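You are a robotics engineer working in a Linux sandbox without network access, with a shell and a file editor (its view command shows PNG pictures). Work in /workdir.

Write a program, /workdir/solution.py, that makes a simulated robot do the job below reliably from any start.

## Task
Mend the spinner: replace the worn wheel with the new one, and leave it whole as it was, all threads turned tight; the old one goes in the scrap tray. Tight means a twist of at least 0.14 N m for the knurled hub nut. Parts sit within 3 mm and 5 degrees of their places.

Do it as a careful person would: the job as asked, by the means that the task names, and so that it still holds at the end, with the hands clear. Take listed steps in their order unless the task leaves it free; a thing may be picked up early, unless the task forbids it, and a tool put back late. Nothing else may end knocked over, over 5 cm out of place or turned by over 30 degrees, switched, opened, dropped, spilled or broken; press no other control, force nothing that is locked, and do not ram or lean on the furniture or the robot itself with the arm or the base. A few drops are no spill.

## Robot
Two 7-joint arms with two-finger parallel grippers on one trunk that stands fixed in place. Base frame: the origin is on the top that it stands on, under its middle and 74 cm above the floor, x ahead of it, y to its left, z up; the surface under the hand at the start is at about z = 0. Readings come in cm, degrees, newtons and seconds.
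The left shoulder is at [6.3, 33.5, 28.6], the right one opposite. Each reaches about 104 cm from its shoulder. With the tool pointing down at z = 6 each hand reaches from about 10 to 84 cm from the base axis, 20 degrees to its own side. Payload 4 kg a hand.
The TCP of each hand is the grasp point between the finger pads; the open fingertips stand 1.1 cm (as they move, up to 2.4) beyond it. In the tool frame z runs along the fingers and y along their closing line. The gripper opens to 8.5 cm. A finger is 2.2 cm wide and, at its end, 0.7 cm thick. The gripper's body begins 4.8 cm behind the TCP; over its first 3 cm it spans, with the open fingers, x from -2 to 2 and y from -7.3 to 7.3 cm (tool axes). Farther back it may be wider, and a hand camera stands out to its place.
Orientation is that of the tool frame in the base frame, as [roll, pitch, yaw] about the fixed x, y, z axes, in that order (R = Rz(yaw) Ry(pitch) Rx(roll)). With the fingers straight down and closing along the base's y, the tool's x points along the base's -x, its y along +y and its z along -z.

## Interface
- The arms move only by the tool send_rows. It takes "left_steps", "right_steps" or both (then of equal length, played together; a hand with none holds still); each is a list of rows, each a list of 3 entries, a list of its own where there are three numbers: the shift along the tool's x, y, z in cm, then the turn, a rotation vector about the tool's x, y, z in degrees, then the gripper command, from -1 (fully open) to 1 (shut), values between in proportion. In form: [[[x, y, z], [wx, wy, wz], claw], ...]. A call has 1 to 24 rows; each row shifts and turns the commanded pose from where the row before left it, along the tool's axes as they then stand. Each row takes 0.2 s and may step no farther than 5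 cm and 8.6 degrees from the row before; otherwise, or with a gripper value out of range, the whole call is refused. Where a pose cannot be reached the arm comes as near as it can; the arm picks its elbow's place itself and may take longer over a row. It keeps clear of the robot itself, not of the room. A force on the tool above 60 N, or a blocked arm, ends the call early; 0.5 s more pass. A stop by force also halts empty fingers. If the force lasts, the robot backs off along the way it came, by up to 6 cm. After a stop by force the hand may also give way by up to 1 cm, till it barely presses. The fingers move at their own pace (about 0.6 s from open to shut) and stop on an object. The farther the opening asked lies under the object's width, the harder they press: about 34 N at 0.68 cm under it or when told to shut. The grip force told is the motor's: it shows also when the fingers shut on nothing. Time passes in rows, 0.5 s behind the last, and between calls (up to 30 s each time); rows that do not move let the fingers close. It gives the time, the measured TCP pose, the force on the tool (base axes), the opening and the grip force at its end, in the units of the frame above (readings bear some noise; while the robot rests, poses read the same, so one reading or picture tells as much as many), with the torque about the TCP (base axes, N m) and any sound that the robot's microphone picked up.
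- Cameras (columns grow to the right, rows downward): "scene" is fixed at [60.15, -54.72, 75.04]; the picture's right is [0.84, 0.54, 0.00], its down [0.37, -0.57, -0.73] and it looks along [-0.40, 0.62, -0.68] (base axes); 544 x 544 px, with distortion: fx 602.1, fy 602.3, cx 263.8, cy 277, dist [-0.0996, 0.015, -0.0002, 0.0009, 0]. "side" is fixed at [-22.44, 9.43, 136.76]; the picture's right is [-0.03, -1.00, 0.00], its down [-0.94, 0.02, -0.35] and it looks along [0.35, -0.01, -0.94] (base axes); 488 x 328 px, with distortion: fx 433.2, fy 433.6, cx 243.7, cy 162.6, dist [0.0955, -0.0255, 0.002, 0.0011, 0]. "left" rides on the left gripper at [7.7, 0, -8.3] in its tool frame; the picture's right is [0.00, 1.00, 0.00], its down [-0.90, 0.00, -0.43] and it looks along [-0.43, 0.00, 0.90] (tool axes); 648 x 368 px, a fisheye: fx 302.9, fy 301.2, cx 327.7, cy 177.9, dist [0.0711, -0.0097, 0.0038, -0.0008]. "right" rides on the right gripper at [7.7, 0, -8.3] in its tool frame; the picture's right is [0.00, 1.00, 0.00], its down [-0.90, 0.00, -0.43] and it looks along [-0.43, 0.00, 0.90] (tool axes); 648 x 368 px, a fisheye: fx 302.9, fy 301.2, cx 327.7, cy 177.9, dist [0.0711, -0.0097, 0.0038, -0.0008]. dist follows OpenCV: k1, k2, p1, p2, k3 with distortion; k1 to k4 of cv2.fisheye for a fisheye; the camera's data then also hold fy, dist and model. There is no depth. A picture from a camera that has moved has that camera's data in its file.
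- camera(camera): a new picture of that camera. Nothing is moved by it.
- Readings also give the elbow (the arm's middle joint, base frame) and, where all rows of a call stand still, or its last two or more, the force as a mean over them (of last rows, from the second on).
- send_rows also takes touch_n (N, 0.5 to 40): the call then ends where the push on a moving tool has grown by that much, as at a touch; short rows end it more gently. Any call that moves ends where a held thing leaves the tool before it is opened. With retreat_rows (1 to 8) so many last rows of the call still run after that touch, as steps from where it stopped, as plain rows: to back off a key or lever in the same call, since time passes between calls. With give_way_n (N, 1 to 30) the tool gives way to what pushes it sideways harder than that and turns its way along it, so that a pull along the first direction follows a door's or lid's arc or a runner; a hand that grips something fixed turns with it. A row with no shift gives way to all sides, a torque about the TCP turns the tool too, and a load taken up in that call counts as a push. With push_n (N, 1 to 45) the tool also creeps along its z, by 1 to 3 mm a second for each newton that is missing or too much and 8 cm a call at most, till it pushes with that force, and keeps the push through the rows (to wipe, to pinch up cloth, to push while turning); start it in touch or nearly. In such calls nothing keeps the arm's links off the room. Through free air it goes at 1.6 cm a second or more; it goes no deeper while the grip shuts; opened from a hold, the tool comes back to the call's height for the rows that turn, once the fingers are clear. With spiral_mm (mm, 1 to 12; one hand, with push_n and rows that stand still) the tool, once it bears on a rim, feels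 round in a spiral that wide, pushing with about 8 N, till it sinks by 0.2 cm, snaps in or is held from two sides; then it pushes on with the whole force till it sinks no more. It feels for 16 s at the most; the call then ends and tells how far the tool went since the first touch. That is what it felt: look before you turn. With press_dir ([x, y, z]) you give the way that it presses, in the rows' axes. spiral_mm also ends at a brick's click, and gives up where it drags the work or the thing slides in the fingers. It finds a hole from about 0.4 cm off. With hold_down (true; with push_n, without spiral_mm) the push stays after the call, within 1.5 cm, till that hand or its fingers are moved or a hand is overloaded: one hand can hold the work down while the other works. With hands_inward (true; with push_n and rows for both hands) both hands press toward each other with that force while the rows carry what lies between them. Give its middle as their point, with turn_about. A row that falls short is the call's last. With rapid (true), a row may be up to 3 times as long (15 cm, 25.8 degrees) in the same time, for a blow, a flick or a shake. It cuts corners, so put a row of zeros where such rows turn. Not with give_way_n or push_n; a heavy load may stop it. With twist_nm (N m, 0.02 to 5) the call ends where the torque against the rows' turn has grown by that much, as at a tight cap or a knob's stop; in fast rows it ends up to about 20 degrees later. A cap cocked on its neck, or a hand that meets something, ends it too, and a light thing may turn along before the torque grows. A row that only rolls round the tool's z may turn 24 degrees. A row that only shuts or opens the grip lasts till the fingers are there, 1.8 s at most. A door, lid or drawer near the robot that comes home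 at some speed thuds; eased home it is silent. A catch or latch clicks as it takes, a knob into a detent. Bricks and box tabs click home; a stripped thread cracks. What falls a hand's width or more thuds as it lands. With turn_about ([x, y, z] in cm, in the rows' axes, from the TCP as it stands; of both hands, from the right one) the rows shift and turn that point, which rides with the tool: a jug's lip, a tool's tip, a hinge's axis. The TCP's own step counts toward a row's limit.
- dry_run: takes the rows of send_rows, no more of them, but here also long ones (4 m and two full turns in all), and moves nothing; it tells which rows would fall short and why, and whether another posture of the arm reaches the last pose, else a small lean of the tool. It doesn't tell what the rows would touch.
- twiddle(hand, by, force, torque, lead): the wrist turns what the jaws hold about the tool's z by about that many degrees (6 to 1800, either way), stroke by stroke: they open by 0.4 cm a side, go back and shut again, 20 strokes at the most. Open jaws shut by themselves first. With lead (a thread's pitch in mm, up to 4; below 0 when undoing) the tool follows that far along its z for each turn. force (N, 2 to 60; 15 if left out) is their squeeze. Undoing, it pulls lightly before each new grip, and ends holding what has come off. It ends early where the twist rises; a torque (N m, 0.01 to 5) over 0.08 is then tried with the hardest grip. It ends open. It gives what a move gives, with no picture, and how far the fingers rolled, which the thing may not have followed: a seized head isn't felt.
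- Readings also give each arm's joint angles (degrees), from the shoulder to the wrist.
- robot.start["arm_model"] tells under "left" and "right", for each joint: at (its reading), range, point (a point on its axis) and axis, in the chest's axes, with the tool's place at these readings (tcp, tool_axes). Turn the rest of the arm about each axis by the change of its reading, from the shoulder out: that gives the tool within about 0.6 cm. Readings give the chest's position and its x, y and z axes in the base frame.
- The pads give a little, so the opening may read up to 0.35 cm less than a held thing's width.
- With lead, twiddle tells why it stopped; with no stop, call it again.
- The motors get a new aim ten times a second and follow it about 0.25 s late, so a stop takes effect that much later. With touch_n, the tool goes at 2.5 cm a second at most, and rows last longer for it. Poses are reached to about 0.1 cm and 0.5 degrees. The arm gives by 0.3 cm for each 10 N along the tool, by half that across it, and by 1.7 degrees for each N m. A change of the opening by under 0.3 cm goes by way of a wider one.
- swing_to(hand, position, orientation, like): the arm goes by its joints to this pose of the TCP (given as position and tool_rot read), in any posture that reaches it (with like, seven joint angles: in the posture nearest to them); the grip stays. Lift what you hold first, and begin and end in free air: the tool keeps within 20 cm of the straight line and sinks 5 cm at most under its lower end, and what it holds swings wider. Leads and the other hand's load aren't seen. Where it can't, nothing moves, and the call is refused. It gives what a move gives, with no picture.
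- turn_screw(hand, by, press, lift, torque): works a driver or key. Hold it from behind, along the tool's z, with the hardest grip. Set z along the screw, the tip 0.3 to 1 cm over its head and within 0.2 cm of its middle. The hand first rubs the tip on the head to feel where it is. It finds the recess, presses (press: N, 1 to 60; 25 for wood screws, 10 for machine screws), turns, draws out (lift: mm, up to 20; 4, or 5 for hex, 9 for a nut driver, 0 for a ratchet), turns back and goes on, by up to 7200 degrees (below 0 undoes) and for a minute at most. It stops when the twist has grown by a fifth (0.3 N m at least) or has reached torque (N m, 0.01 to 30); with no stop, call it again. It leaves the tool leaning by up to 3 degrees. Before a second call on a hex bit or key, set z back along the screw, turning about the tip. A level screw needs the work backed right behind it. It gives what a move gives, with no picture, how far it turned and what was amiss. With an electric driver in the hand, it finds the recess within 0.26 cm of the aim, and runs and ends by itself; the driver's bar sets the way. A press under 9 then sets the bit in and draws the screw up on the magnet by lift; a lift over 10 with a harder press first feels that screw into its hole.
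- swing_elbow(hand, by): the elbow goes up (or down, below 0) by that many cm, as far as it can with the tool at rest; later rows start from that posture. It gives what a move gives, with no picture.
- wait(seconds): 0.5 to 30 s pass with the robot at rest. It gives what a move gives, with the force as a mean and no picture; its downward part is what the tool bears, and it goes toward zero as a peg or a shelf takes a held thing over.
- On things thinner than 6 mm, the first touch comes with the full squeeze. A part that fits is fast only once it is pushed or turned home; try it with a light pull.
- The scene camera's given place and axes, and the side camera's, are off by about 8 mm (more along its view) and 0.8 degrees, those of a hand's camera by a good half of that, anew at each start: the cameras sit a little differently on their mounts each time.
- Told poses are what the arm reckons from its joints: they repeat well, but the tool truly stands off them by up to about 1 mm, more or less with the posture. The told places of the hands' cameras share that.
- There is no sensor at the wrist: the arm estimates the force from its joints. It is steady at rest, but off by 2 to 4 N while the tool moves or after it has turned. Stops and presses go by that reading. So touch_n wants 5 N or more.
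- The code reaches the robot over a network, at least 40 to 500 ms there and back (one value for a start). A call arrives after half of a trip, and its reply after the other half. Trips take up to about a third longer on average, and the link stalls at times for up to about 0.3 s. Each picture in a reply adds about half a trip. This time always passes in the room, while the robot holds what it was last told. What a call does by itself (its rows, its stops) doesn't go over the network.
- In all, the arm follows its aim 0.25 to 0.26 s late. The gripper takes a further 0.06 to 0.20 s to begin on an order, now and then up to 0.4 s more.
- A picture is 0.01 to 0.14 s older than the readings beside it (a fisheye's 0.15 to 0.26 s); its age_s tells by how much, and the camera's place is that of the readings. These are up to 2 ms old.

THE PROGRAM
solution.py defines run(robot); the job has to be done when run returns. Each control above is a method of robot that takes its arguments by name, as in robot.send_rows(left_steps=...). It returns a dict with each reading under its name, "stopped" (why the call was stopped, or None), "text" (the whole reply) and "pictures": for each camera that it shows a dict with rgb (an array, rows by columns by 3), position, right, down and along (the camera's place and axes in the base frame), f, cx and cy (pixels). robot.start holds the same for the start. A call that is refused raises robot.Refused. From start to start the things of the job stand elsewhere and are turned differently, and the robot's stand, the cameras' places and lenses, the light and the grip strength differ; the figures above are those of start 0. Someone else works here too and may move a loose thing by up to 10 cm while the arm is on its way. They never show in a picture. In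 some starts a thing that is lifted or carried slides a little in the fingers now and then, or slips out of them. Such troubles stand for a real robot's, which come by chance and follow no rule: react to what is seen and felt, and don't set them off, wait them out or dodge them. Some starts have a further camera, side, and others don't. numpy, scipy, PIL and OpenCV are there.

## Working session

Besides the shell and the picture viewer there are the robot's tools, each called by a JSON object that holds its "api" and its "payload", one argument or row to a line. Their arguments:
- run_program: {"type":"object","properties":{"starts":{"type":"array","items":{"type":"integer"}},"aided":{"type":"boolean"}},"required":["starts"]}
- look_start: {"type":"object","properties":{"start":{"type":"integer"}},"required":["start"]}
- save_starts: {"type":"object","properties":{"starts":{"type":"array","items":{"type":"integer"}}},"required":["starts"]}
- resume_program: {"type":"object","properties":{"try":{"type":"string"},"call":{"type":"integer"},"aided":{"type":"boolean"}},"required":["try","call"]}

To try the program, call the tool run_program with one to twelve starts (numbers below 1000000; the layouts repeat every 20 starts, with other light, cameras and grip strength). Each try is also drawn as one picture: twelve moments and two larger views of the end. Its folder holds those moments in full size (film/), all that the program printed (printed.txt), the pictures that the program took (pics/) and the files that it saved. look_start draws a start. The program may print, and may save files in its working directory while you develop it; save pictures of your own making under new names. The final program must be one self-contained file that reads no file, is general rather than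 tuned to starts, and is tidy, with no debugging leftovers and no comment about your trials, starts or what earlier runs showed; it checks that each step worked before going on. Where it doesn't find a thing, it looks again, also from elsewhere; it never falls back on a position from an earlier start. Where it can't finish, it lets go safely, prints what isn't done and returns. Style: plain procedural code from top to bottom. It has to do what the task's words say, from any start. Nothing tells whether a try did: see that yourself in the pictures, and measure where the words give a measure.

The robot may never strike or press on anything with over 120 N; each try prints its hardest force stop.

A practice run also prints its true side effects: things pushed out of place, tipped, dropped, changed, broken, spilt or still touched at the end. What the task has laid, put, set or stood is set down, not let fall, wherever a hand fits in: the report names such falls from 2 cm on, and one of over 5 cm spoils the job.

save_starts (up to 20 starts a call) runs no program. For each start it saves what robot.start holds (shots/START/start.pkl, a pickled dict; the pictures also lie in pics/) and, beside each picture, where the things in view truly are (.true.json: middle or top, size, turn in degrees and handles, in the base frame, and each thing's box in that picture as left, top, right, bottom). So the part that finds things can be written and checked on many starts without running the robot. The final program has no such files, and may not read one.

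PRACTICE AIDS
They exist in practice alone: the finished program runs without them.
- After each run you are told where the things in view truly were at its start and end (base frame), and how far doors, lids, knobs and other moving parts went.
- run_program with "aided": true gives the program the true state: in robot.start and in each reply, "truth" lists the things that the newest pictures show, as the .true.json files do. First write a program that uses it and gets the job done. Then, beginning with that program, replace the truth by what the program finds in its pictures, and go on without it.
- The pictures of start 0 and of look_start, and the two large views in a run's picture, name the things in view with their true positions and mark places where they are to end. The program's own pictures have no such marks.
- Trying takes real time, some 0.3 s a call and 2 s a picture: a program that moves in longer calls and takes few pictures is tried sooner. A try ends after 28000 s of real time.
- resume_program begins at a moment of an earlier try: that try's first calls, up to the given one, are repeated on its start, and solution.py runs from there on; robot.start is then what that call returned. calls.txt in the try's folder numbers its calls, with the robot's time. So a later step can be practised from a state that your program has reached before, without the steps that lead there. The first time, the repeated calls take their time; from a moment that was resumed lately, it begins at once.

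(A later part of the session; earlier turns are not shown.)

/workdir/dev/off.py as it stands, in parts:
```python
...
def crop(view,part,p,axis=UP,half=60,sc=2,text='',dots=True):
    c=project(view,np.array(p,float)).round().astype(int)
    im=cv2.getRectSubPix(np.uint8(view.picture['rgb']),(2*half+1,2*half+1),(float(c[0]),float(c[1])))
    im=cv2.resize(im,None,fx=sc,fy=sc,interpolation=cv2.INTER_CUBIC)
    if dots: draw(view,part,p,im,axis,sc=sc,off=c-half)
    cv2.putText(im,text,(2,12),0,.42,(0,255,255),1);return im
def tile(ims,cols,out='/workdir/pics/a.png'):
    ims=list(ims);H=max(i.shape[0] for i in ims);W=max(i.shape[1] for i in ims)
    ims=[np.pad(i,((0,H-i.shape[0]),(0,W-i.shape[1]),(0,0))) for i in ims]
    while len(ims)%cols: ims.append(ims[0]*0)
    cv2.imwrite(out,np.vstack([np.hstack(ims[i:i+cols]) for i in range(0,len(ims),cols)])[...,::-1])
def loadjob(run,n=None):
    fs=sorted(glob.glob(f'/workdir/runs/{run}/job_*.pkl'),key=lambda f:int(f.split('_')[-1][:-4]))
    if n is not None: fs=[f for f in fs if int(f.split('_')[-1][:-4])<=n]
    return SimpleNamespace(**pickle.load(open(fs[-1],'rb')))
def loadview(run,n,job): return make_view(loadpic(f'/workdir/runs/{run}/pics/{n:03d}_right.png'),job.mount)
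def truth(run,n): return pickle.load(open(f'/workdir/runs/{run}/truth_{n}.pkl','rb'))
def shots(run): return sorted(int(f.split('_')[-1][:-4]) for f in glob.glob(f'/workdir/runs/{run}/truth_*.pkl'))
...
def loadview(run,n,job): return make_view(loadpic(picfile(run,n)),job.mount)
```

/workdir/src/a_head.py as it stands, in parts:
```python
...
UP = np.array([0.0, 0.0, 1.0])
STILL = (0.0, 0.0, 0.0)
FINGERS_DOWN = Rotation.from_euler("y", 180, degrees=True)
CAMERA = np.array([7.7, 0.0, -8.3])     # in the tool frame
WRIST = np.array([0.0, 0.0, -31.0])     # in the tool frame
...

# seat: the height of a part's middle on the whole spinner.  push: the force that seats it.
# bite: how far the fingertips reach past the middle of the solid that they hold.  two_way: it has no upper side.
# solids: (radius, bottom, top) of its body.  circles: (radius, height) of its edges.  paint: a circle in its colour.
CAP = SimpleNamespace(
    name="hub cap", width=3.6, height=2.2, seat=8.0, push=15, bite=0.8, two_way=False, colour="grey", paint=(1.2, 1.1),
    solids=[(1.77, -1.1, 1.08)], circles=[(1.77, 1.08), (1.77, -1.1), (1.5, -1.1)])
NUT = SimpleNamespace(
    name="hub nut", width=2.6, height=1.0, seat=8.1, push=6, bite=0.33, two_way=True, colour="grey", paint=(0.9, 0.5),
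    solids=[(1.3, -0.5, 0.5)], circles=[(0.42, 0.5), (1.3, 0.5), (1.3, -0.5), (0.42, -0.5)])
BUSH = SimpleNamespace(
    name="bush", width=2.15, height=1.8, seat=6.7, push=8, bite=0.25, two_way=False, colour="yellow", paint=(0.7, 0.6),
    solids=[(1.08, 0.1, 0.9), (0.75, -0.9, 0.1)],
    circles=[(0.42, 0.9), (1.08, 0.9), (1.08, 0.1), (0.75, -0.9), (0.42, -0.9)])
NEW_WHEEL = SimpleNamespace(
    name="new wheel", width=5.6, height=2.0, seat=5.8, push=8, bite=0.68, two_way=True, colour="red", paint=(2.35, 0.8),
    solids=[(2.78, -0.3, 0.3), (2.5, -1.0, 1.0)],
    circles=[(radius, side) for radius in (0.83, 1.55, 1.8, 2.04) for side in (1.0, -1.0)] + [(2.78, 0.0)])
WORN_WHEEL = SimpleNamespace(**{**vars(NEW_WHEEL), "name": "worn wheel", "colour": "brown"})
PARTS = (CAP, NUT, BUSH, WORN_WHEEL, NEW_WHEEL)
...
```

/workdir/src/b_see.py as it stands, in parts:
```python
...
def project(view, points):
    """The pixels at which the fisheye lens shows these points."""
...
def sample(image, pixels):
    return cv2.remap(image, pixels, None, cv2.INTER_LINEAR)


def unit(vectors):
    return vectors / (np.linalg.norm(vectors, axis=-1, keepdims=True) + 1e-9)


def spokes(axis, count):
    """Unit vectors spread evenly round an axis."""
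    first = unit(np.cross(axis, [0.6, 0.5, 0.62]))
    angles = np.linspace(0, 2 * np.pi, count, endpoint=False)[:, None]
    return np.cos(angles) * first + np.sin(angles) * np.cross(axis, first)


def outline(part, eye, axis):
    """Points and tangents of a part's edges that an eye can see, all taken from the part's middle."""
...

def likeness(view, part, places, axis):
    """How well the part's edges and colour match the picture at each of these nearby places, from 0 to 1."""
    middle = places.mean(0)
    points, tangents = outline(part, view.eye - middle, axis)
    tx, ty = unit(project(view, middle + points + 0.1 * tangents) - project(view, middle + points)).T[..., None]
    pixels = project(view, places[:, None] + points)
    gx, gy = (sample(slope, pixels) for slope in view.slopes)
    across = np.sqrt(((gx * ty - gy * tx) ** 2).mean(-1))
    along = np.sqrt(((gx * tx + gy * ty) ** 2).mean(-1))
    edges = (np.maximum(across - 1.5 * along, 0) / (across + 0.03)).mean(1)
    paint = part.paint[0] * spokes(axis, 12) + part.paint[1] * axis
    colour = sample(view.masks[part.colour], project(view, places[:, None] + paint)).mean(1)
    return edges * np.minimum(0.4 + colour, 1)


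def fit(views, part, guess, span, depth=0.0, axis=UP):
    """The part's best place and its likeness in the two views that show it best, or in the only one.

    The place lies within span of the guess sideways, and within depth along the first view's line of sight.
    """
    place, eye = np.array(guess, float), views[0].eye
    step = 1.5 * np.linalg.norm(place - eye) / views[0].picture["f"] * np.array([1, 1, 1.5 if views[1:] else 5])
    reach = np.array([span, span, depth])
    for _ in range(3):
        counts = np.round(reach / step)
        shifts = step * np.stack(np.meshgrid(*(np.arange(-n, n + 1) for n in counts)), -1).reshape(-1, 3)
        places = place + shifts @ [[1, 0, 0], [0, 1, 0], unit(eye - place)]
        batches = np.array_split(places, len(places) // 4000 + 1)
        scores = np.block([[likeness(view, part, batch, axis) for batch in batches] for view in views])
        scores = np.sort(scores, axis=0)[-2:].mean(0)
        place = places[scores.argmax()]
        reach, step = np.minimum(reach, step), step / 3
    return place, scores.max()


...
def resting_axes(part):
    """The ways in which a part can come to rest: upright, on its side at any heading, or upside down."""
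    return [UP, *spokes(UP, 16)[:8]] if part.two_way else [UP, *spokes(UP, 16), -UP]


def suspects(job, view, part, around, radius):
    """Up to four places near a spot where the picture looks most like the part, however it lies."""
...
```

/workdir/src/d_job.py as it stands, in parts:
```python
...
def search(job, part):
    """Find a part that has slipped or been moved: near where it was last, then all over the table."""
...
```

View /workdir/pics/a.png

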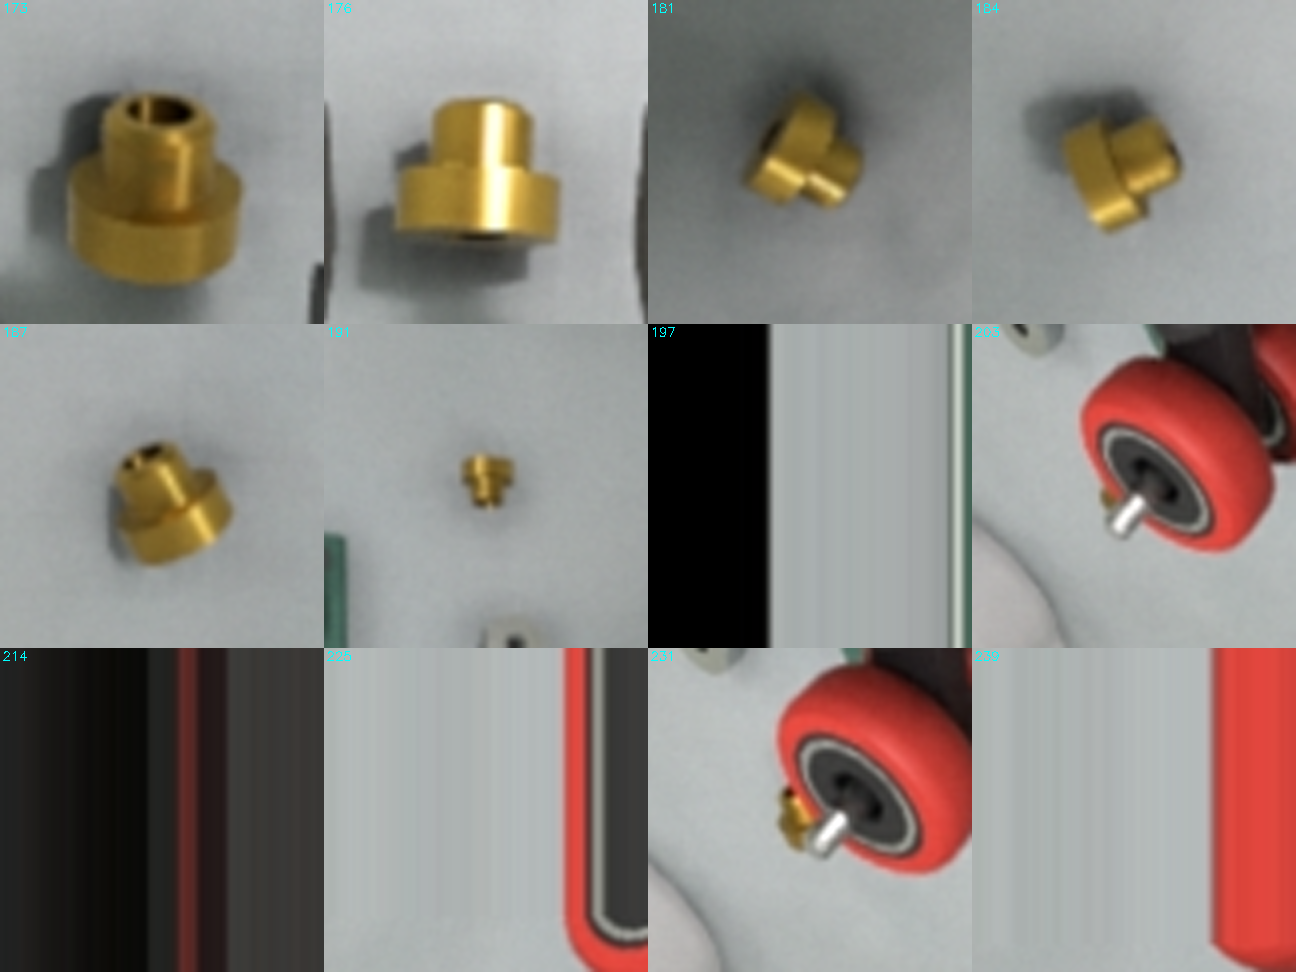

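```bash
cd /workdir && cat > dev/t21.py <<'E'
exec(open('dev/off.py').read())
from scipy.optimize import minimize
run='015_start3'
job=loadjob(run,173)
V=[loadview(run,n,job) for n in (173,176,181,184,187)]
def mk(q):
    R,r,c,h,zh,zt,zb=q
    return SimpleNamespace(**{**vars(BUSH),'solids':[(R,zh,zt),(r,zb,zh)],'circles':[(h,zt),(R,zt),(R,zh),(r,zb),(h,-0.9)]})
def f(x):
    ax=unit(np.array([1,x[3],x[4]]));P=mk(x[5:])
    return -np.mean([likeness(v,P,x[None,:3],ax)[0] for v in V])
x=np.array([15.2,13.9,1.0,0,0,1.08,.7,.55,.43,.1,.9,-.8])
print(f(x))
for k in range(3):
    r=minimize(f,x,method='Nelder-Mead',options={'initial_simplex':np.vstack([x,x+.05*np.eye(len(x))]),'maxfev':900});x=r.x;print(r.fun,x)
ax=unit(np.array([1,x[3],x[4]]));P=mk(x[5:])
print([likeness(v,P,x[None,:3],ax)[0] for v in V])
tile([crop(v,P,x[:3],ax,half=30,sc=6) for v in V],3)
E
python dev/t21.py
```

```text
-0.13052064
-0.2642765939235687 [15.11 14.04  1.   -0.08  0.1   1.12  0.8   0.58  0.45 -0.1   0.86 -0.9 ]
-0.27194681763648987 [15.11 14.04  1.04 -0.09  0.1   1.09  0.82  0.57  0.44 -0.1   0.87 -0.89]
-0.27200186252593994 [15.11 14.04  1.04 -0.09  0.1   1.09  0.82  0.58  0.44 -0.1   0.87 -0.89]
[np.float32(0.26474252), np.float32(0.3968834), np.float32(0.22251894), np.float32(0.24748993), np.float32(0.22837456)]
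```

View /workdir/pics/a.png

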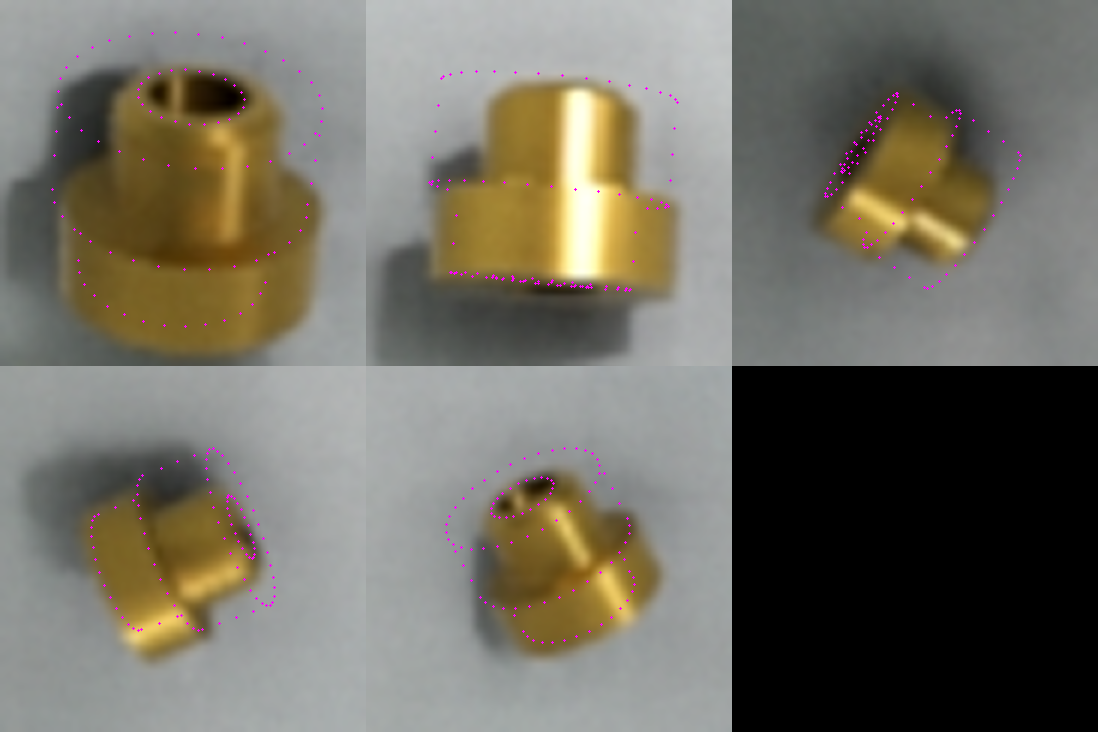

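```bash
cd /workdir && sed -i 's/np.array(\[1,x\[3\]/np.array([-1,x[3]/g' dev/t21.py && python dev/t21.py
```

```text
-0.2761553
-0.3819253146648407 [15.14 13.94  1.19  0.04 -0.06  1.03  0.63  0.55  0.44  0.14  0.96 -0.84]
-0.3827294409275055 [15.14 13.94  1.19  0.05 -0.05  1.02  0.62  0.57  0.44  0.14  0.96 -0.84]
-0.3827989399433136 [15.14 13.94  1.19  0.05 -0.05  1.02  0.62  0.57  0.44  0.14  0.96 -0.84]
[np.float32(0.4733734), np.float32(0.4291682), np.float32(0.3205489), np.float32(0.31977335), np.float32(0.3711308)]
```

View /workdir/pics/a.png

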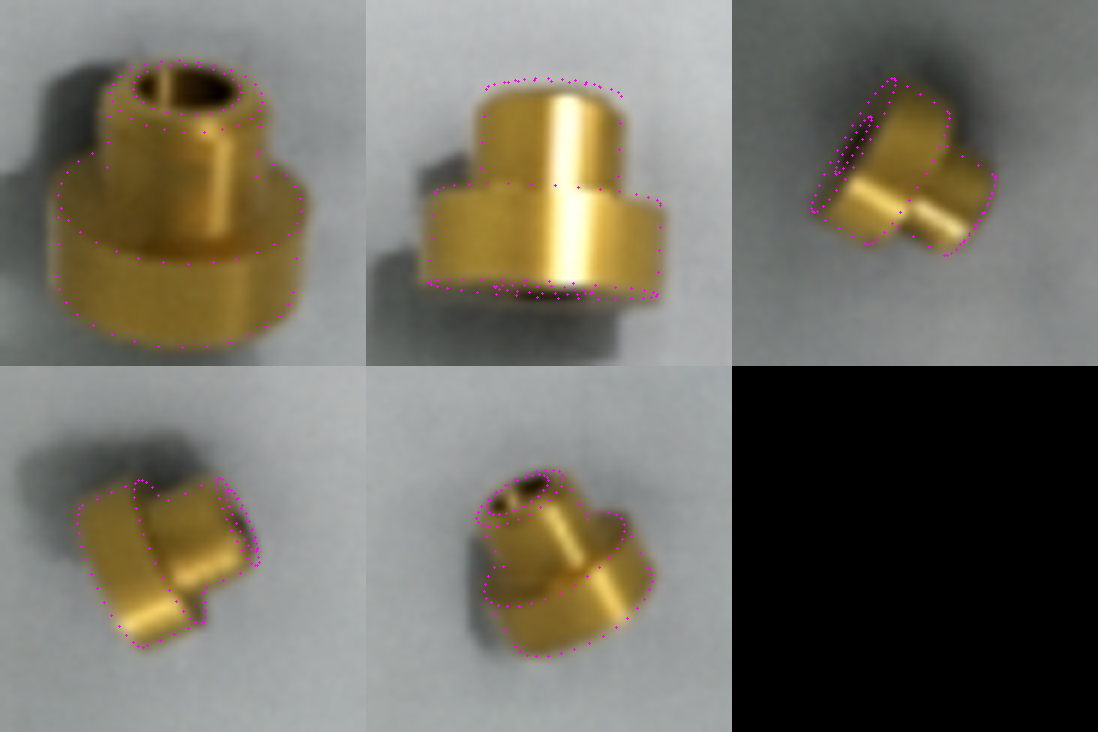

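```bash
cd /workdir && for s in 0 3 4 8; do echo s$s; grep -B1 "<seen_in_hand" runs/015_start$s/log.txt | grep "<fit" | sed -E 's/.*<fit \(\) ([a-z ]+) \[.*\] ([0-9.]+)\) err (.*)/\1 \2 \3/' | paste - - | head -16; done
cat > dev/t22.py <<'E'
exec(open('dev/off.py').read())
import re
ims=[]
for run in ['015_start0','015_start4','015_start8']:
    L=open(f'runs/{run}/log.txt').read().split('\n');seen={}
    for i,l in enumerate(L):
        if '<seen_in_hand' in l:
            n=int(re.search(r'#(\d+)',L[i-2]).group(1));name=re.search(r'\(\) ([a-z ]+) \[',L[i-1]).group(1)
            seen[name]=seen.get(name,0)+1
            if seen[name]>2 or 'wheel' in name: continue
            P=[p for p in PARTS if p.name==name][0]
            pl=np.array(re.search(r'= \(\[([^\]]*)\]',L[i-1]).group(1).split(),float)
            v=loadview(run,n,loadjob(run,n));ims.append(crop(v,P,pl,half=52,sc=2,text=f'{run[4:]} {n}'))
tile(ims,6)
E
python dev/t22.py
```

```text
s0
new wheel 0.677 [-0.19 -0.09  0.  ]	new wheel 0.673 [-0.14 -0.06  0.  ]
bush 0.573 [-0.07 -0.04  0.  ]	bush 0.556 [-0.15 -0.07  0.05]
hub nut 0.602 [-0.14 -0.02 -0.  ]	hub nut 0.531 [ 0.11 -0.02  0.01]
hub nut 0.529 [0.12 0.03 0.01]	hub nut 0.514 [0.11 0.02 0.05]
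hub nut 0.515 [ 0.08 -0.02  0.01]	hub nut 0.511 [0.09 0.01 0.07]
hub nut 0.538 [ 0.09  0.   -0.04]	hub nut 0.515 [ 0.08 -0.02 -0.04]
hub nut 0.534 [0.09 0.02 0.02]	hub nut 0.554 [ 0.1   0.02 -0.03]
hub nut 0.538 [0.09 0.01 0.01]	hub nut 0.532 [ 0.06  0.03 -0.  ]
hub nut 0.545 [0.08 0.01 0.07]	hub nut 0.522 [0.05 0.03 0.05]
hub cap 0.399 [-0.07  0.03  0.  ]	hub cap 0.420 [-0.09  0.04 -0.03]
s3
new wheel 0.684 [-0.16 -0.08 -0.  ]	new wheel 0.687 [-0.17 -0.1  -0.05]
bush 0.571 [-0.12  0.04  0.1 ]	
s4
new wheel 0.677 [-0.14 -0.09  0.  ]	new wheel 0.644 [-0.07 -0.1  -0.07]
bush 0.560 [-0.09  0.07 -0.  ]	bush 0.461 [0.02 0.11 0.27]
bush 0.557 [-0.09  0.02 -0.  ]	bush 0.482 [-0.09 -0.03  0.02]
hub nut 0.617 [-0.04  0.05 -0.  ]	hub nut 0.484 [ 0.1  -0.09 -0.05]
hub nut 0.611 [-0.03 -0.02  0.  ]	hub nut 0.475 [ 0.14 -0.06  0.  ]
hub nut 0.608 [-0.11 -0.01  0.  ]	hub nut 0.479 [ 0.13 -0.07 -0.01]
hub nut 0.600 [-0.1   0.05 -0.  ]	hub nut 0.490 [ 0.11 -0.04 -0.05]
hub nut 0.592 [-0.08  0.01  0.  ]	hub nut 0.472 [ 0.13 -0.03 -0.05]
hub nut 0.601 [-0.11  0.09  0.  ]	hub nut 0.489 [ 0.11  0.   -0.02]
hub nut 0.616 [-0.03 -0.01  0.  ]	hub nut 0.461 [ 0.18 -0.09 -0.09]
hub nut 0.602 [-0.06 -0.02 -0.  ]	hub nut 0.498 [0.18 0.   0.03]
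hub nut 0.603 [-0.06 -0.02  0.  ]	hub nut 0.490 [0.19 0.01 0.01]
hub nut 0.607 [-0.1   0.05 -0.  ]	hub nut 0.491 [ 0.15 -0.06 -0.05]
hub nut 0.600 [-0.03  0.01 -0.  ]	hub nut 0.477 [ 0.17 -0.06 -0.06]
hub cap 0.570 [ 0.    0.05 -0.  ]	hub cap 0.436 [-0.08  0.04 -0.07]
s8
new wheel 0.670 [ 0.11 -0.05  0.  ]	new wheel 0.704 [-0.07 -0.13  0.01]
bush 0.624 [-0.07 -0.03 -0.  ]	bush 0.514 [-0.04 -0.07  0.05]
hub nut 0.673 [-0.02 -0.09  0.  ]	hub nut 0.495 [ 0.07 -0.    0.05]
hub nut 0.675 [-0.08 -0.03  0.  ]	hub nut 0.471 [0.09 0.06 0.06]
hub nut 0.657 [-0.09 -0.09 -0.1 ]	hub nut 0.486 [ 0.1  -0.01 -0.05]
hub nut 0.673 [-0.14 -0.07 -0.  ]	hub nut 0.526 [-0.28  0.23  0.51]
hub nut 0.595 [-0.08 -0.05  0.01]	hub nut 0.472 [ 0.03 -0.02  0.05]
hub nut 0.509 [ 0.1  -0.05 -0.12]	hub nut 0.474 [ 0.14 -0.03 -0.05]
hub nut 0.533 [ 0.02  0.01 -0.02]	hub nut 0.517 [ 0.03 -0.02 -0.05]
hub nut 0.502 [0.08 0.02 0.02]	hub nut 0.483 [ 0.13  0.05 -0.01]
hub nut 0.529 [0.09 0.01 0.03]	hub nut 0.491 [ 0.09  0.05 -0.02]
hub nut 0.511 [0.13 0.04 0.06]	hub nut 0.504 [ 0.02  0.03 -0.01]
hub nut 0.488 [ 0.06 -0.02 -0.06]	hub nut 0.484 [ 0.08 -0.02 -0.09]
hub nut 0.505 [0.1  0.03 0.01]	hub nut 0.480 [0.07 0.05 0.01]
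```

View /workdir/pics/a.png

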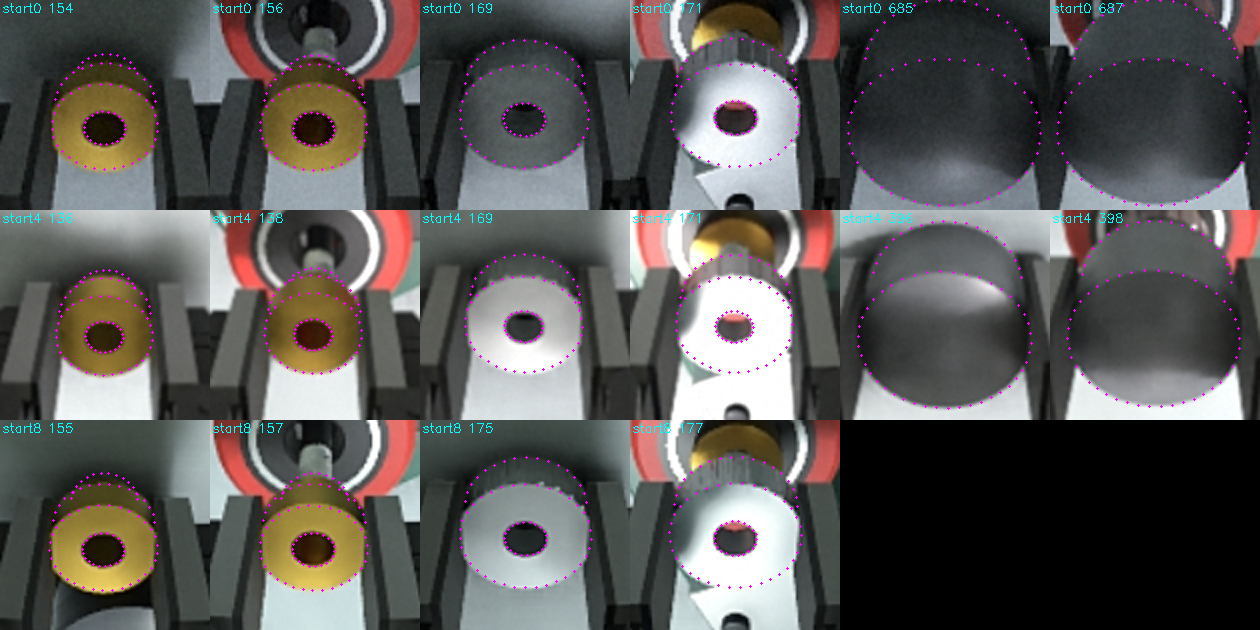

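```bash
cd /workdir && cat > dev/t23.py <<'E'
# score table on all logged pictures: true-pose score per part, old vs new likeness
exec(open('dev/off.py').read())
def lik2(view, part, places, axis):
    middle = places.mean(0)
    points, tangents = outline(part, view.eye - middle, axis)
    strokes = project(view, middle + points + 0.1 * tangents) - project(view, middle + points)
    tx, ty = unit(strokes).T[..., None]
    pixels = project(view, places[:, None] + points)
    gx, gy = (sample(slope, pixels) for slope in view.slopes)
    across = np.sqrt(((gx * ty - gy * tx) ** 2).mean(-1))
    along = np.sqrt(((gx * tx + gy * ty) ** 2).mean(-1))
    edges = np.average((across - 1.5 * along).clip(0) / (across + K), 1, np.linalg.norm(strokes, axis=1))
    rings = [part.paint[0] * spokes(axis, 12) + part.paint[1] * axis, 0.8 * part.width * spokes(unit(view.eye - middle), 12)]
    colour, halo = (sample(view.masks[part.colour], project(view, places[:, None] + ring)).mean(1) for ring in rings)
    return edges * (np.minimum(0.4 + colour, 1) + (part.colour != "grey") * 0.4 * (colour - 3 * halo).clip(0))
old=likeness
B2=SimpleNamespace(**{**vars(BUSH),'solids':[(1.07,.1,.9),(.66,-.9,.1)],'circles':[(.43,.9),(1.07,.9),(1.07,.1),(.66,-.85),(.43,-.9)]})
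run='015_start3'
for n in (154,157,160,173,176,181,184,187,191,197,203,225,259):
    job=loadjob(run,173);v=loadview(run,n,job);T=truth(run,n)['brass axle bush'];out=[]
    ax=np.array([-1.,0,0]) if n>170 else None
    for f,P,K in ((old,BUSH,0),(lik2,B2,.03),(lik2,B2,.02)):
        likeness=f
        s=max(fit([v],P,T['centre'],.5,axis=a)[1] for a in ([ax] if ax is not None else [np.array([0,1.,0]),np.array([0,-1.,0])]))
        t=time.time();S=suspects(job,v,P,np.array(T['centre']) if n<190 else np.append(job.tray.middle,0),17);t=time.time()-t
        S=[q for q in S if np.linalg.norm(q-T['centre'])>2.5]
        fp=max([fit([v],P,q,.2,axis=a)[1] for q in S[:1] for a in resting_axes(P)],default=0)
        out.append(f'{s:.2f}/{fp:.2f} {t:.1f}s')
    print(n,out)
E
python dev/t23.py
```

```text
154 ['0.27/0.00 0.9s', '0.41/0.00 0.8s', '0.45/0.00 0.8s']
157 ['0.16/0.00 0.6s', '0.23/0.00 0.8s', '0.25/0.00 0.8s']
160 ['0.50/0.00 0.8s', '0.72/0.00 0.9s', '0.77/0.00 1.1s']
173 ['0.44/0.00 1.3s', '0.63/0.00 1.6s', '0.67/0.00 1.4s']
176 ['0.32/0.00 0.9s', '0.49/0.00 1.0s', '0.53/0.00 1.2s']
181 ['0.32/0.00 0.8s', '0.51/0.00 0.8s', '0.55/0.00 0.9s']
184 ['0.32/0.00 0.5s', '0.47/0.00 0.7s', '0.51/0.00 0.8s']
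187 ['0.35/0.00 0.8s', '0.45/0.00 0.8s', '0.48/0.00 1.3s']
191 ['0.32/0.45 1.5s', '0.42/0.50 1.3s', '0.45/0.54 1.7s']
197 ['0.00/0.37 2.1s', '0.00/0.46 3.4s', '0.00/0.50 3.2s']
203 ['0.08/0.38 3.0s', '0.06/0.34 2.9s', '0.07/0.53 3.6s']
225 ['0.00/0.44 2.2s', '0.00/0.48 1.5s', '0.00/0.52 2.5s']
259 ['0.00/0.43 4.0s', '0.00/0.50 3.1s', '0.00/0.53 2.7s']
```

```bash
cd /workdir && sed -n '1,/^run=/p' dev/t23.py > dev/t24.py && cat >> dev/t24.py <<'E'
K=.02;likeness=lik2;ims=[];P=B2
for n in (154,157,191,197,203,225,259):
    job=loadjob(run,173);v=loadview(run,n,job);T=truth(run,n)['brass axle bush']
    S=suspects(job,v,P,np.array(T['centre']) if n<190 else np.append(job.tray.middle,0),17)
    for q in S[:3] or [np.array(T['centre'])]:
        (p,s),a=max([(fit([v],P,q,.5,axis=a),a) for a in resting_axes(P)],key=lambda x:x[0][1])
        ims.append(crop(v,P,p,a,half=35,sc=3,text=f'{n} {s:.2f}'))
tile(ims,6)
E
python dev/t24.py
```

```text
(no output)
```

View /workdir/pics/a.png

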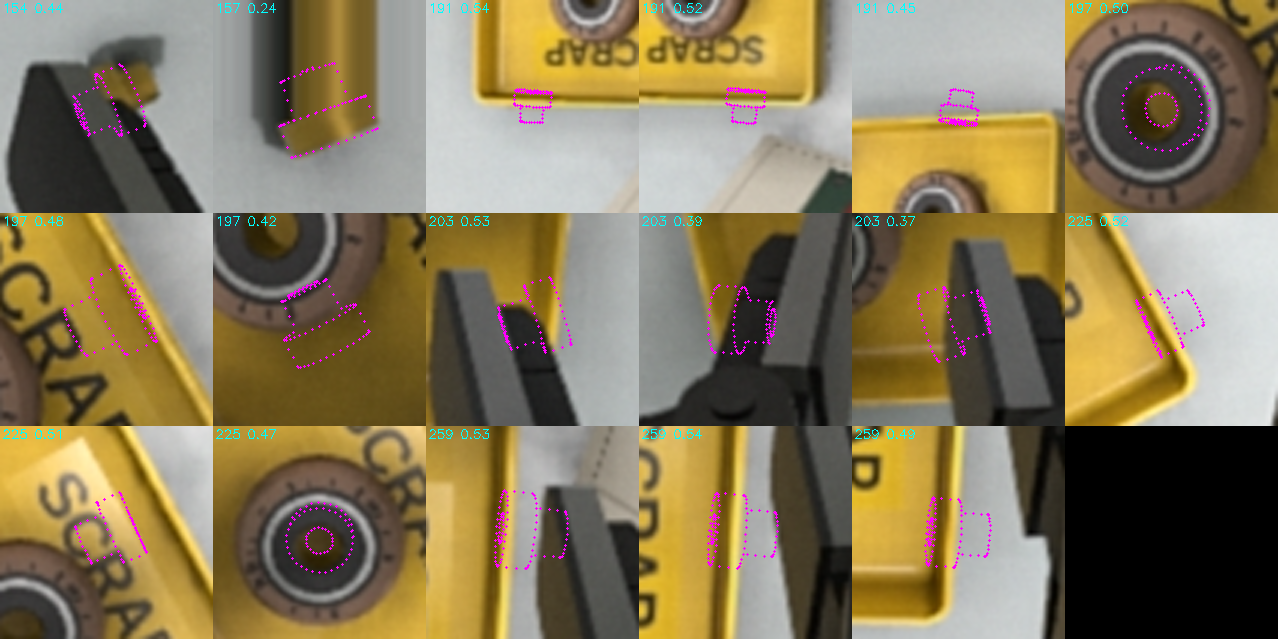

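```bash
cd /workdir && python - <<'E'
p='src/b_see.py'; s=open(p).read()
a=s.index('def likeness('); b=s.index('def fit(')
s=s[:a]+'''def likeness(view, part, places, axis):
    """How well the part's colour and its edges in all directions match the picture at each of these nearby places."""
    middle = places.mean(0)
    points, tangents = outline(part, view.eye - middle, axis)
    strokes = project(view, middle + points + 0.1 * tangents) - project(view, middle + points)
    weights = np.linalg.norm(strokes, axis=1, keepdims=True) * (unit(strokes) @ COMPASS.T) ** 4
    tx, ty = unit(strokes).T[..., None]
    pixels = project(view, places[:, None] + points)
    gx, gy = (sample(slope, pixels) for slope in view.slopes)
    across, along = (np.sqrt(slope ** 2 @ np.float32([1, 1, 1]) / 3) for slope in (gx * ty - gy * tx, gx * tx + gy * ty))
    edges = (across - 1.5 * along).clip(0) / (across + 0.02) @ np.float32(weights / weights.sum(0))
    paint = np.vstack([radius * spokes(axis, 12) + height * axis for radius, height in part.paint])
    halo = 0.8 * part.width * spokes(unit(view.eye - middle), 12)
    inside, outside = (sample(view.masks[part.colour], project(view, places[:, None] + ring)).mean(1)
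                       for ring in (paint, halo))
    stands_out = (inside - 3 * outside).clip(0) * (part.colour != "grey")
    return edges.prod(1) ** 0.25 * (np.minimum(0.3 + inside, 1) + 0.3 * stands_out)


'''+s[b:]
open(p,'w').write(s)
p='src/a_head.py'; s=open(p).read()
a=s.index('# seat: the height'); b=s.index('WORN_WHEEL =')
s=s[:a]+'''# seat: the height of a part's middle on the whole spinner.  push: the force that seats it.
# bite: how far the fingertips reach past the middle of the solid that they hold.  two_way: it has no upper side.
# solids: (radius, bottom, top) of its body.  circles: (radius, height) of its edges.  paint: circles in its colour.
CAP = SimpleNamespace(
    name="hub cap", width=3.6, height=2.2, seat=8.0, push=15, bite=0.8, two_way=False, colour="grey",
    solids=[(1.77, -1.1, 1.08)], paint=[(1.2, 1.1)], circles=[(1.77, 1.08), (1.77, -1.1), (1.5, -1.1)])
NUT = SimpleNamespace(
    name="hub nut", width=2.6, height=1.0, seat=8.1, push=6, bite=0.33, two_way=True, colour="grey",
    solids=[(1.3, -0.5, 0.5)], paint=[(0.9, 0.5)], circles=[(0.42, 0.5), (1.3, 0.5), (1.3, -0.5), (0.42, -0.5)])
BUSH = SimpleNamespace(
    name="bush", width=2.15, height=1.8, seat=6.7, push=8, bite=0.25, two_way=False, colour="yellow",
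    solids=[(1.08, 0.1, 0.9), (0.66, -0.9, 0.1)], paint=[(0.7, 0.6), (0.45, -0.4)],
    circles=[(0.42, 0.9), (1.08, 0.9), (1.08, 0.1), (0.66, -0.85), (0.42, -0.9)])
NEW_WHEEL = SimpleNamespace(
    name="new wheel", width=5.6, height=2.0, seat=5.8, push=8, bite=0.68, two_way=True, colour="red",
    solids=[(2.78, -0.3, 0.3), (2.5, -1.0, 1.0)], paint=[(2.35, 0.8)],
    circles=[(radius, side) for radius in (0.83, 1.55, 1.8, 2.04) for side in (1.0, -1.0)] + [(2.78, 0.0)])
'''+s[b:]
s=s.replace('STILL = (0.0, 0.0, 0.0)\n','STILL = (0.0, 0.0, 0.0)\nCOMPASS = np.array([[1, 0], [0.707, 0.707], [0, 1], [-0.707, 0.707]])\n')
open(p,'w').write(s)
E
cat > dev/bench.py <<'E'
exec(open('/workdir/dev/off.py').read())
from multiprocessing import Pool
cv2.setNumThreads(1)
TN={'hub cap':'hub cap','hub nut':'knurled hub nut','bush':'brass axle bush','new wheel':'new wheel','worn wheel':'worn wheel'}
def one(a):
    run,n,fp=a;job=loadjob(run);v=loadview(run,n,job);T=truth(run,n);out=[]
    for P in PARTS:
        t=T.get(TN[P.name]);s=None;f=None
        if t and t['centre'][2]<3:
            c=np.array(t['centre'],float);u=project(v,c)
            if 25<u[0]<623 and 25<u[1]<343:
                (p,sc),ax=max([(fit([v],P,c,.5,axis=a),a) for a in (resting_axes(P) if t['tilt']>10 else [UP])],key=lambda x:x[0][1])
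                out.append(('T',P.name,sc,np.linalg.norm(v.eye-c),crop(v,P,p,ax,half=35,sc=2,text=f'{run[9:]}:{n} {sc:.2f}')))
        if fp:
            S=[q for q in suspects(job,v,P,v.eye,80 if v.eye[2]>40 else 22) if not t or np.linalg.norm(project(v,q)-project(v,np.array(t['centre'],float)))>600/v.eye[2]]
            for q in S[:1]:
                (p,sc),ax=max([(fit([v],P,q,.3,axis=a),a) for a in resting_axes(P)],key=lambda x:x[0][1])
                out.append(('F',P.name,sc,np.linalg.norm(v.eye-p),crop(v,P,p,ax,half=35,sc=2,text=f'{run[9:]}:{n} {sc:.2f}')))
    return out
if __name__=='__main__':
    jobs=[]
    for run in sys.argv[1:]:
        S=[n for n in shots(run) if n<280]
        jobs+=[(run,n,k%6==0) for k,n in enumerate(S)]
    with Pool(2) as p: R=sum(p.map(one,jobs,1),[])
    ims=[]
    for P in PARTS:
        Tn=sorted([r for r in R if r[0]=='T' and r[1]==P.name],key=lambda r:r[2]);F=sorted([r for r in R if r[0]=='F' and r[1]==P.name],key=lambda r:-r[2])
        for lo,hi in ((0,20),(20,35),(35,99)):
            x=[r[2] for r in Tn if lo<r[3]<hi]
            if x: print(P.name,lo,len(x),np.percentile(x,[0,10,25,50,90]))
        print('   false',len(F),np.array([r[2] for r in F[:12]]))
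        near=[r for r in Tn if r[3]<35]
        for L in (near[:9],F[:9]): ims+=[r[4] for r in L]+[np.zeros((142,142,3),'u1')]*(9-len(L))
    tile(ims,9)
E
export OMP_NUM_THREADS=1 OPENBLAS_NUM_THREADS=1; time python dev/bench.py 015_start0 015_start3 015_start4 015_start8
```

```text
hub cap 0 25 [0.21 0.33 0.46 0.63 0.66]
hub cap 20 52 [0.19 0.27 0.28 0.55 0.68]
hub cap 35 12 [0.17 0.18 0.41 0.51 0.65]
   false 29 [0.85 0.75 0.75 0.73 0.72 0.69 0.67 0.67 0.65 0.63 0.63 0.59]
hub nut 0 50 [0.36 0.57 0.58 0.62 0.71]
hub nut 20 24 [0.35 0.47 0.59 0.64 0.73]
hub nut 35 9 [0.23 0.41 0.46 0.52 0.58]
   false 29 [0.73 0.7  0.65 0.61 0.6  0.58 0.56 0.56 0.54 0.53 0.53 0.53]
bush 0 25 [0.19 0.59 0.7  0.82 0.92]
bush 20 14 [0.05 0.42 0.47 0.8  0.93]
bush 35 10 [0.11 0.11 0.15 0.44 0.97]
   false 12 [0.46 0.43 0.4  0.4  0.36 0.34 0.32 0.32 0.32 0.31 0.3  0.29]
worn wheel 0 4 [0.8  0.81 0.84 0.86 0.88]
worn wheel 20 31 [0.13 0.6  0.73 0.79 0.86]
worn wheel 35 31 [0.02 0.03 0.06 0.53 0.71]
   false 12 [0.65 0.52 0.52 0.48 0.48 0.36 0.31 0.31 0.25 0.22 0.21 0.08]
new wheel 0 13 [0.92 0.92 0.93 0.94 1.01]
new wheel 20 15 [0.57 0.66 0.9  0.94 1.04]
new wheel 35 12 [0.51 0.87 0.9  0.91 0.97]
   false 8 [0.51 0.49 0.37 0.31 0.29 0.26 0.25 0.24]
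real	5m37.219s
user	10m43.051s
sys	0m3.406s
```

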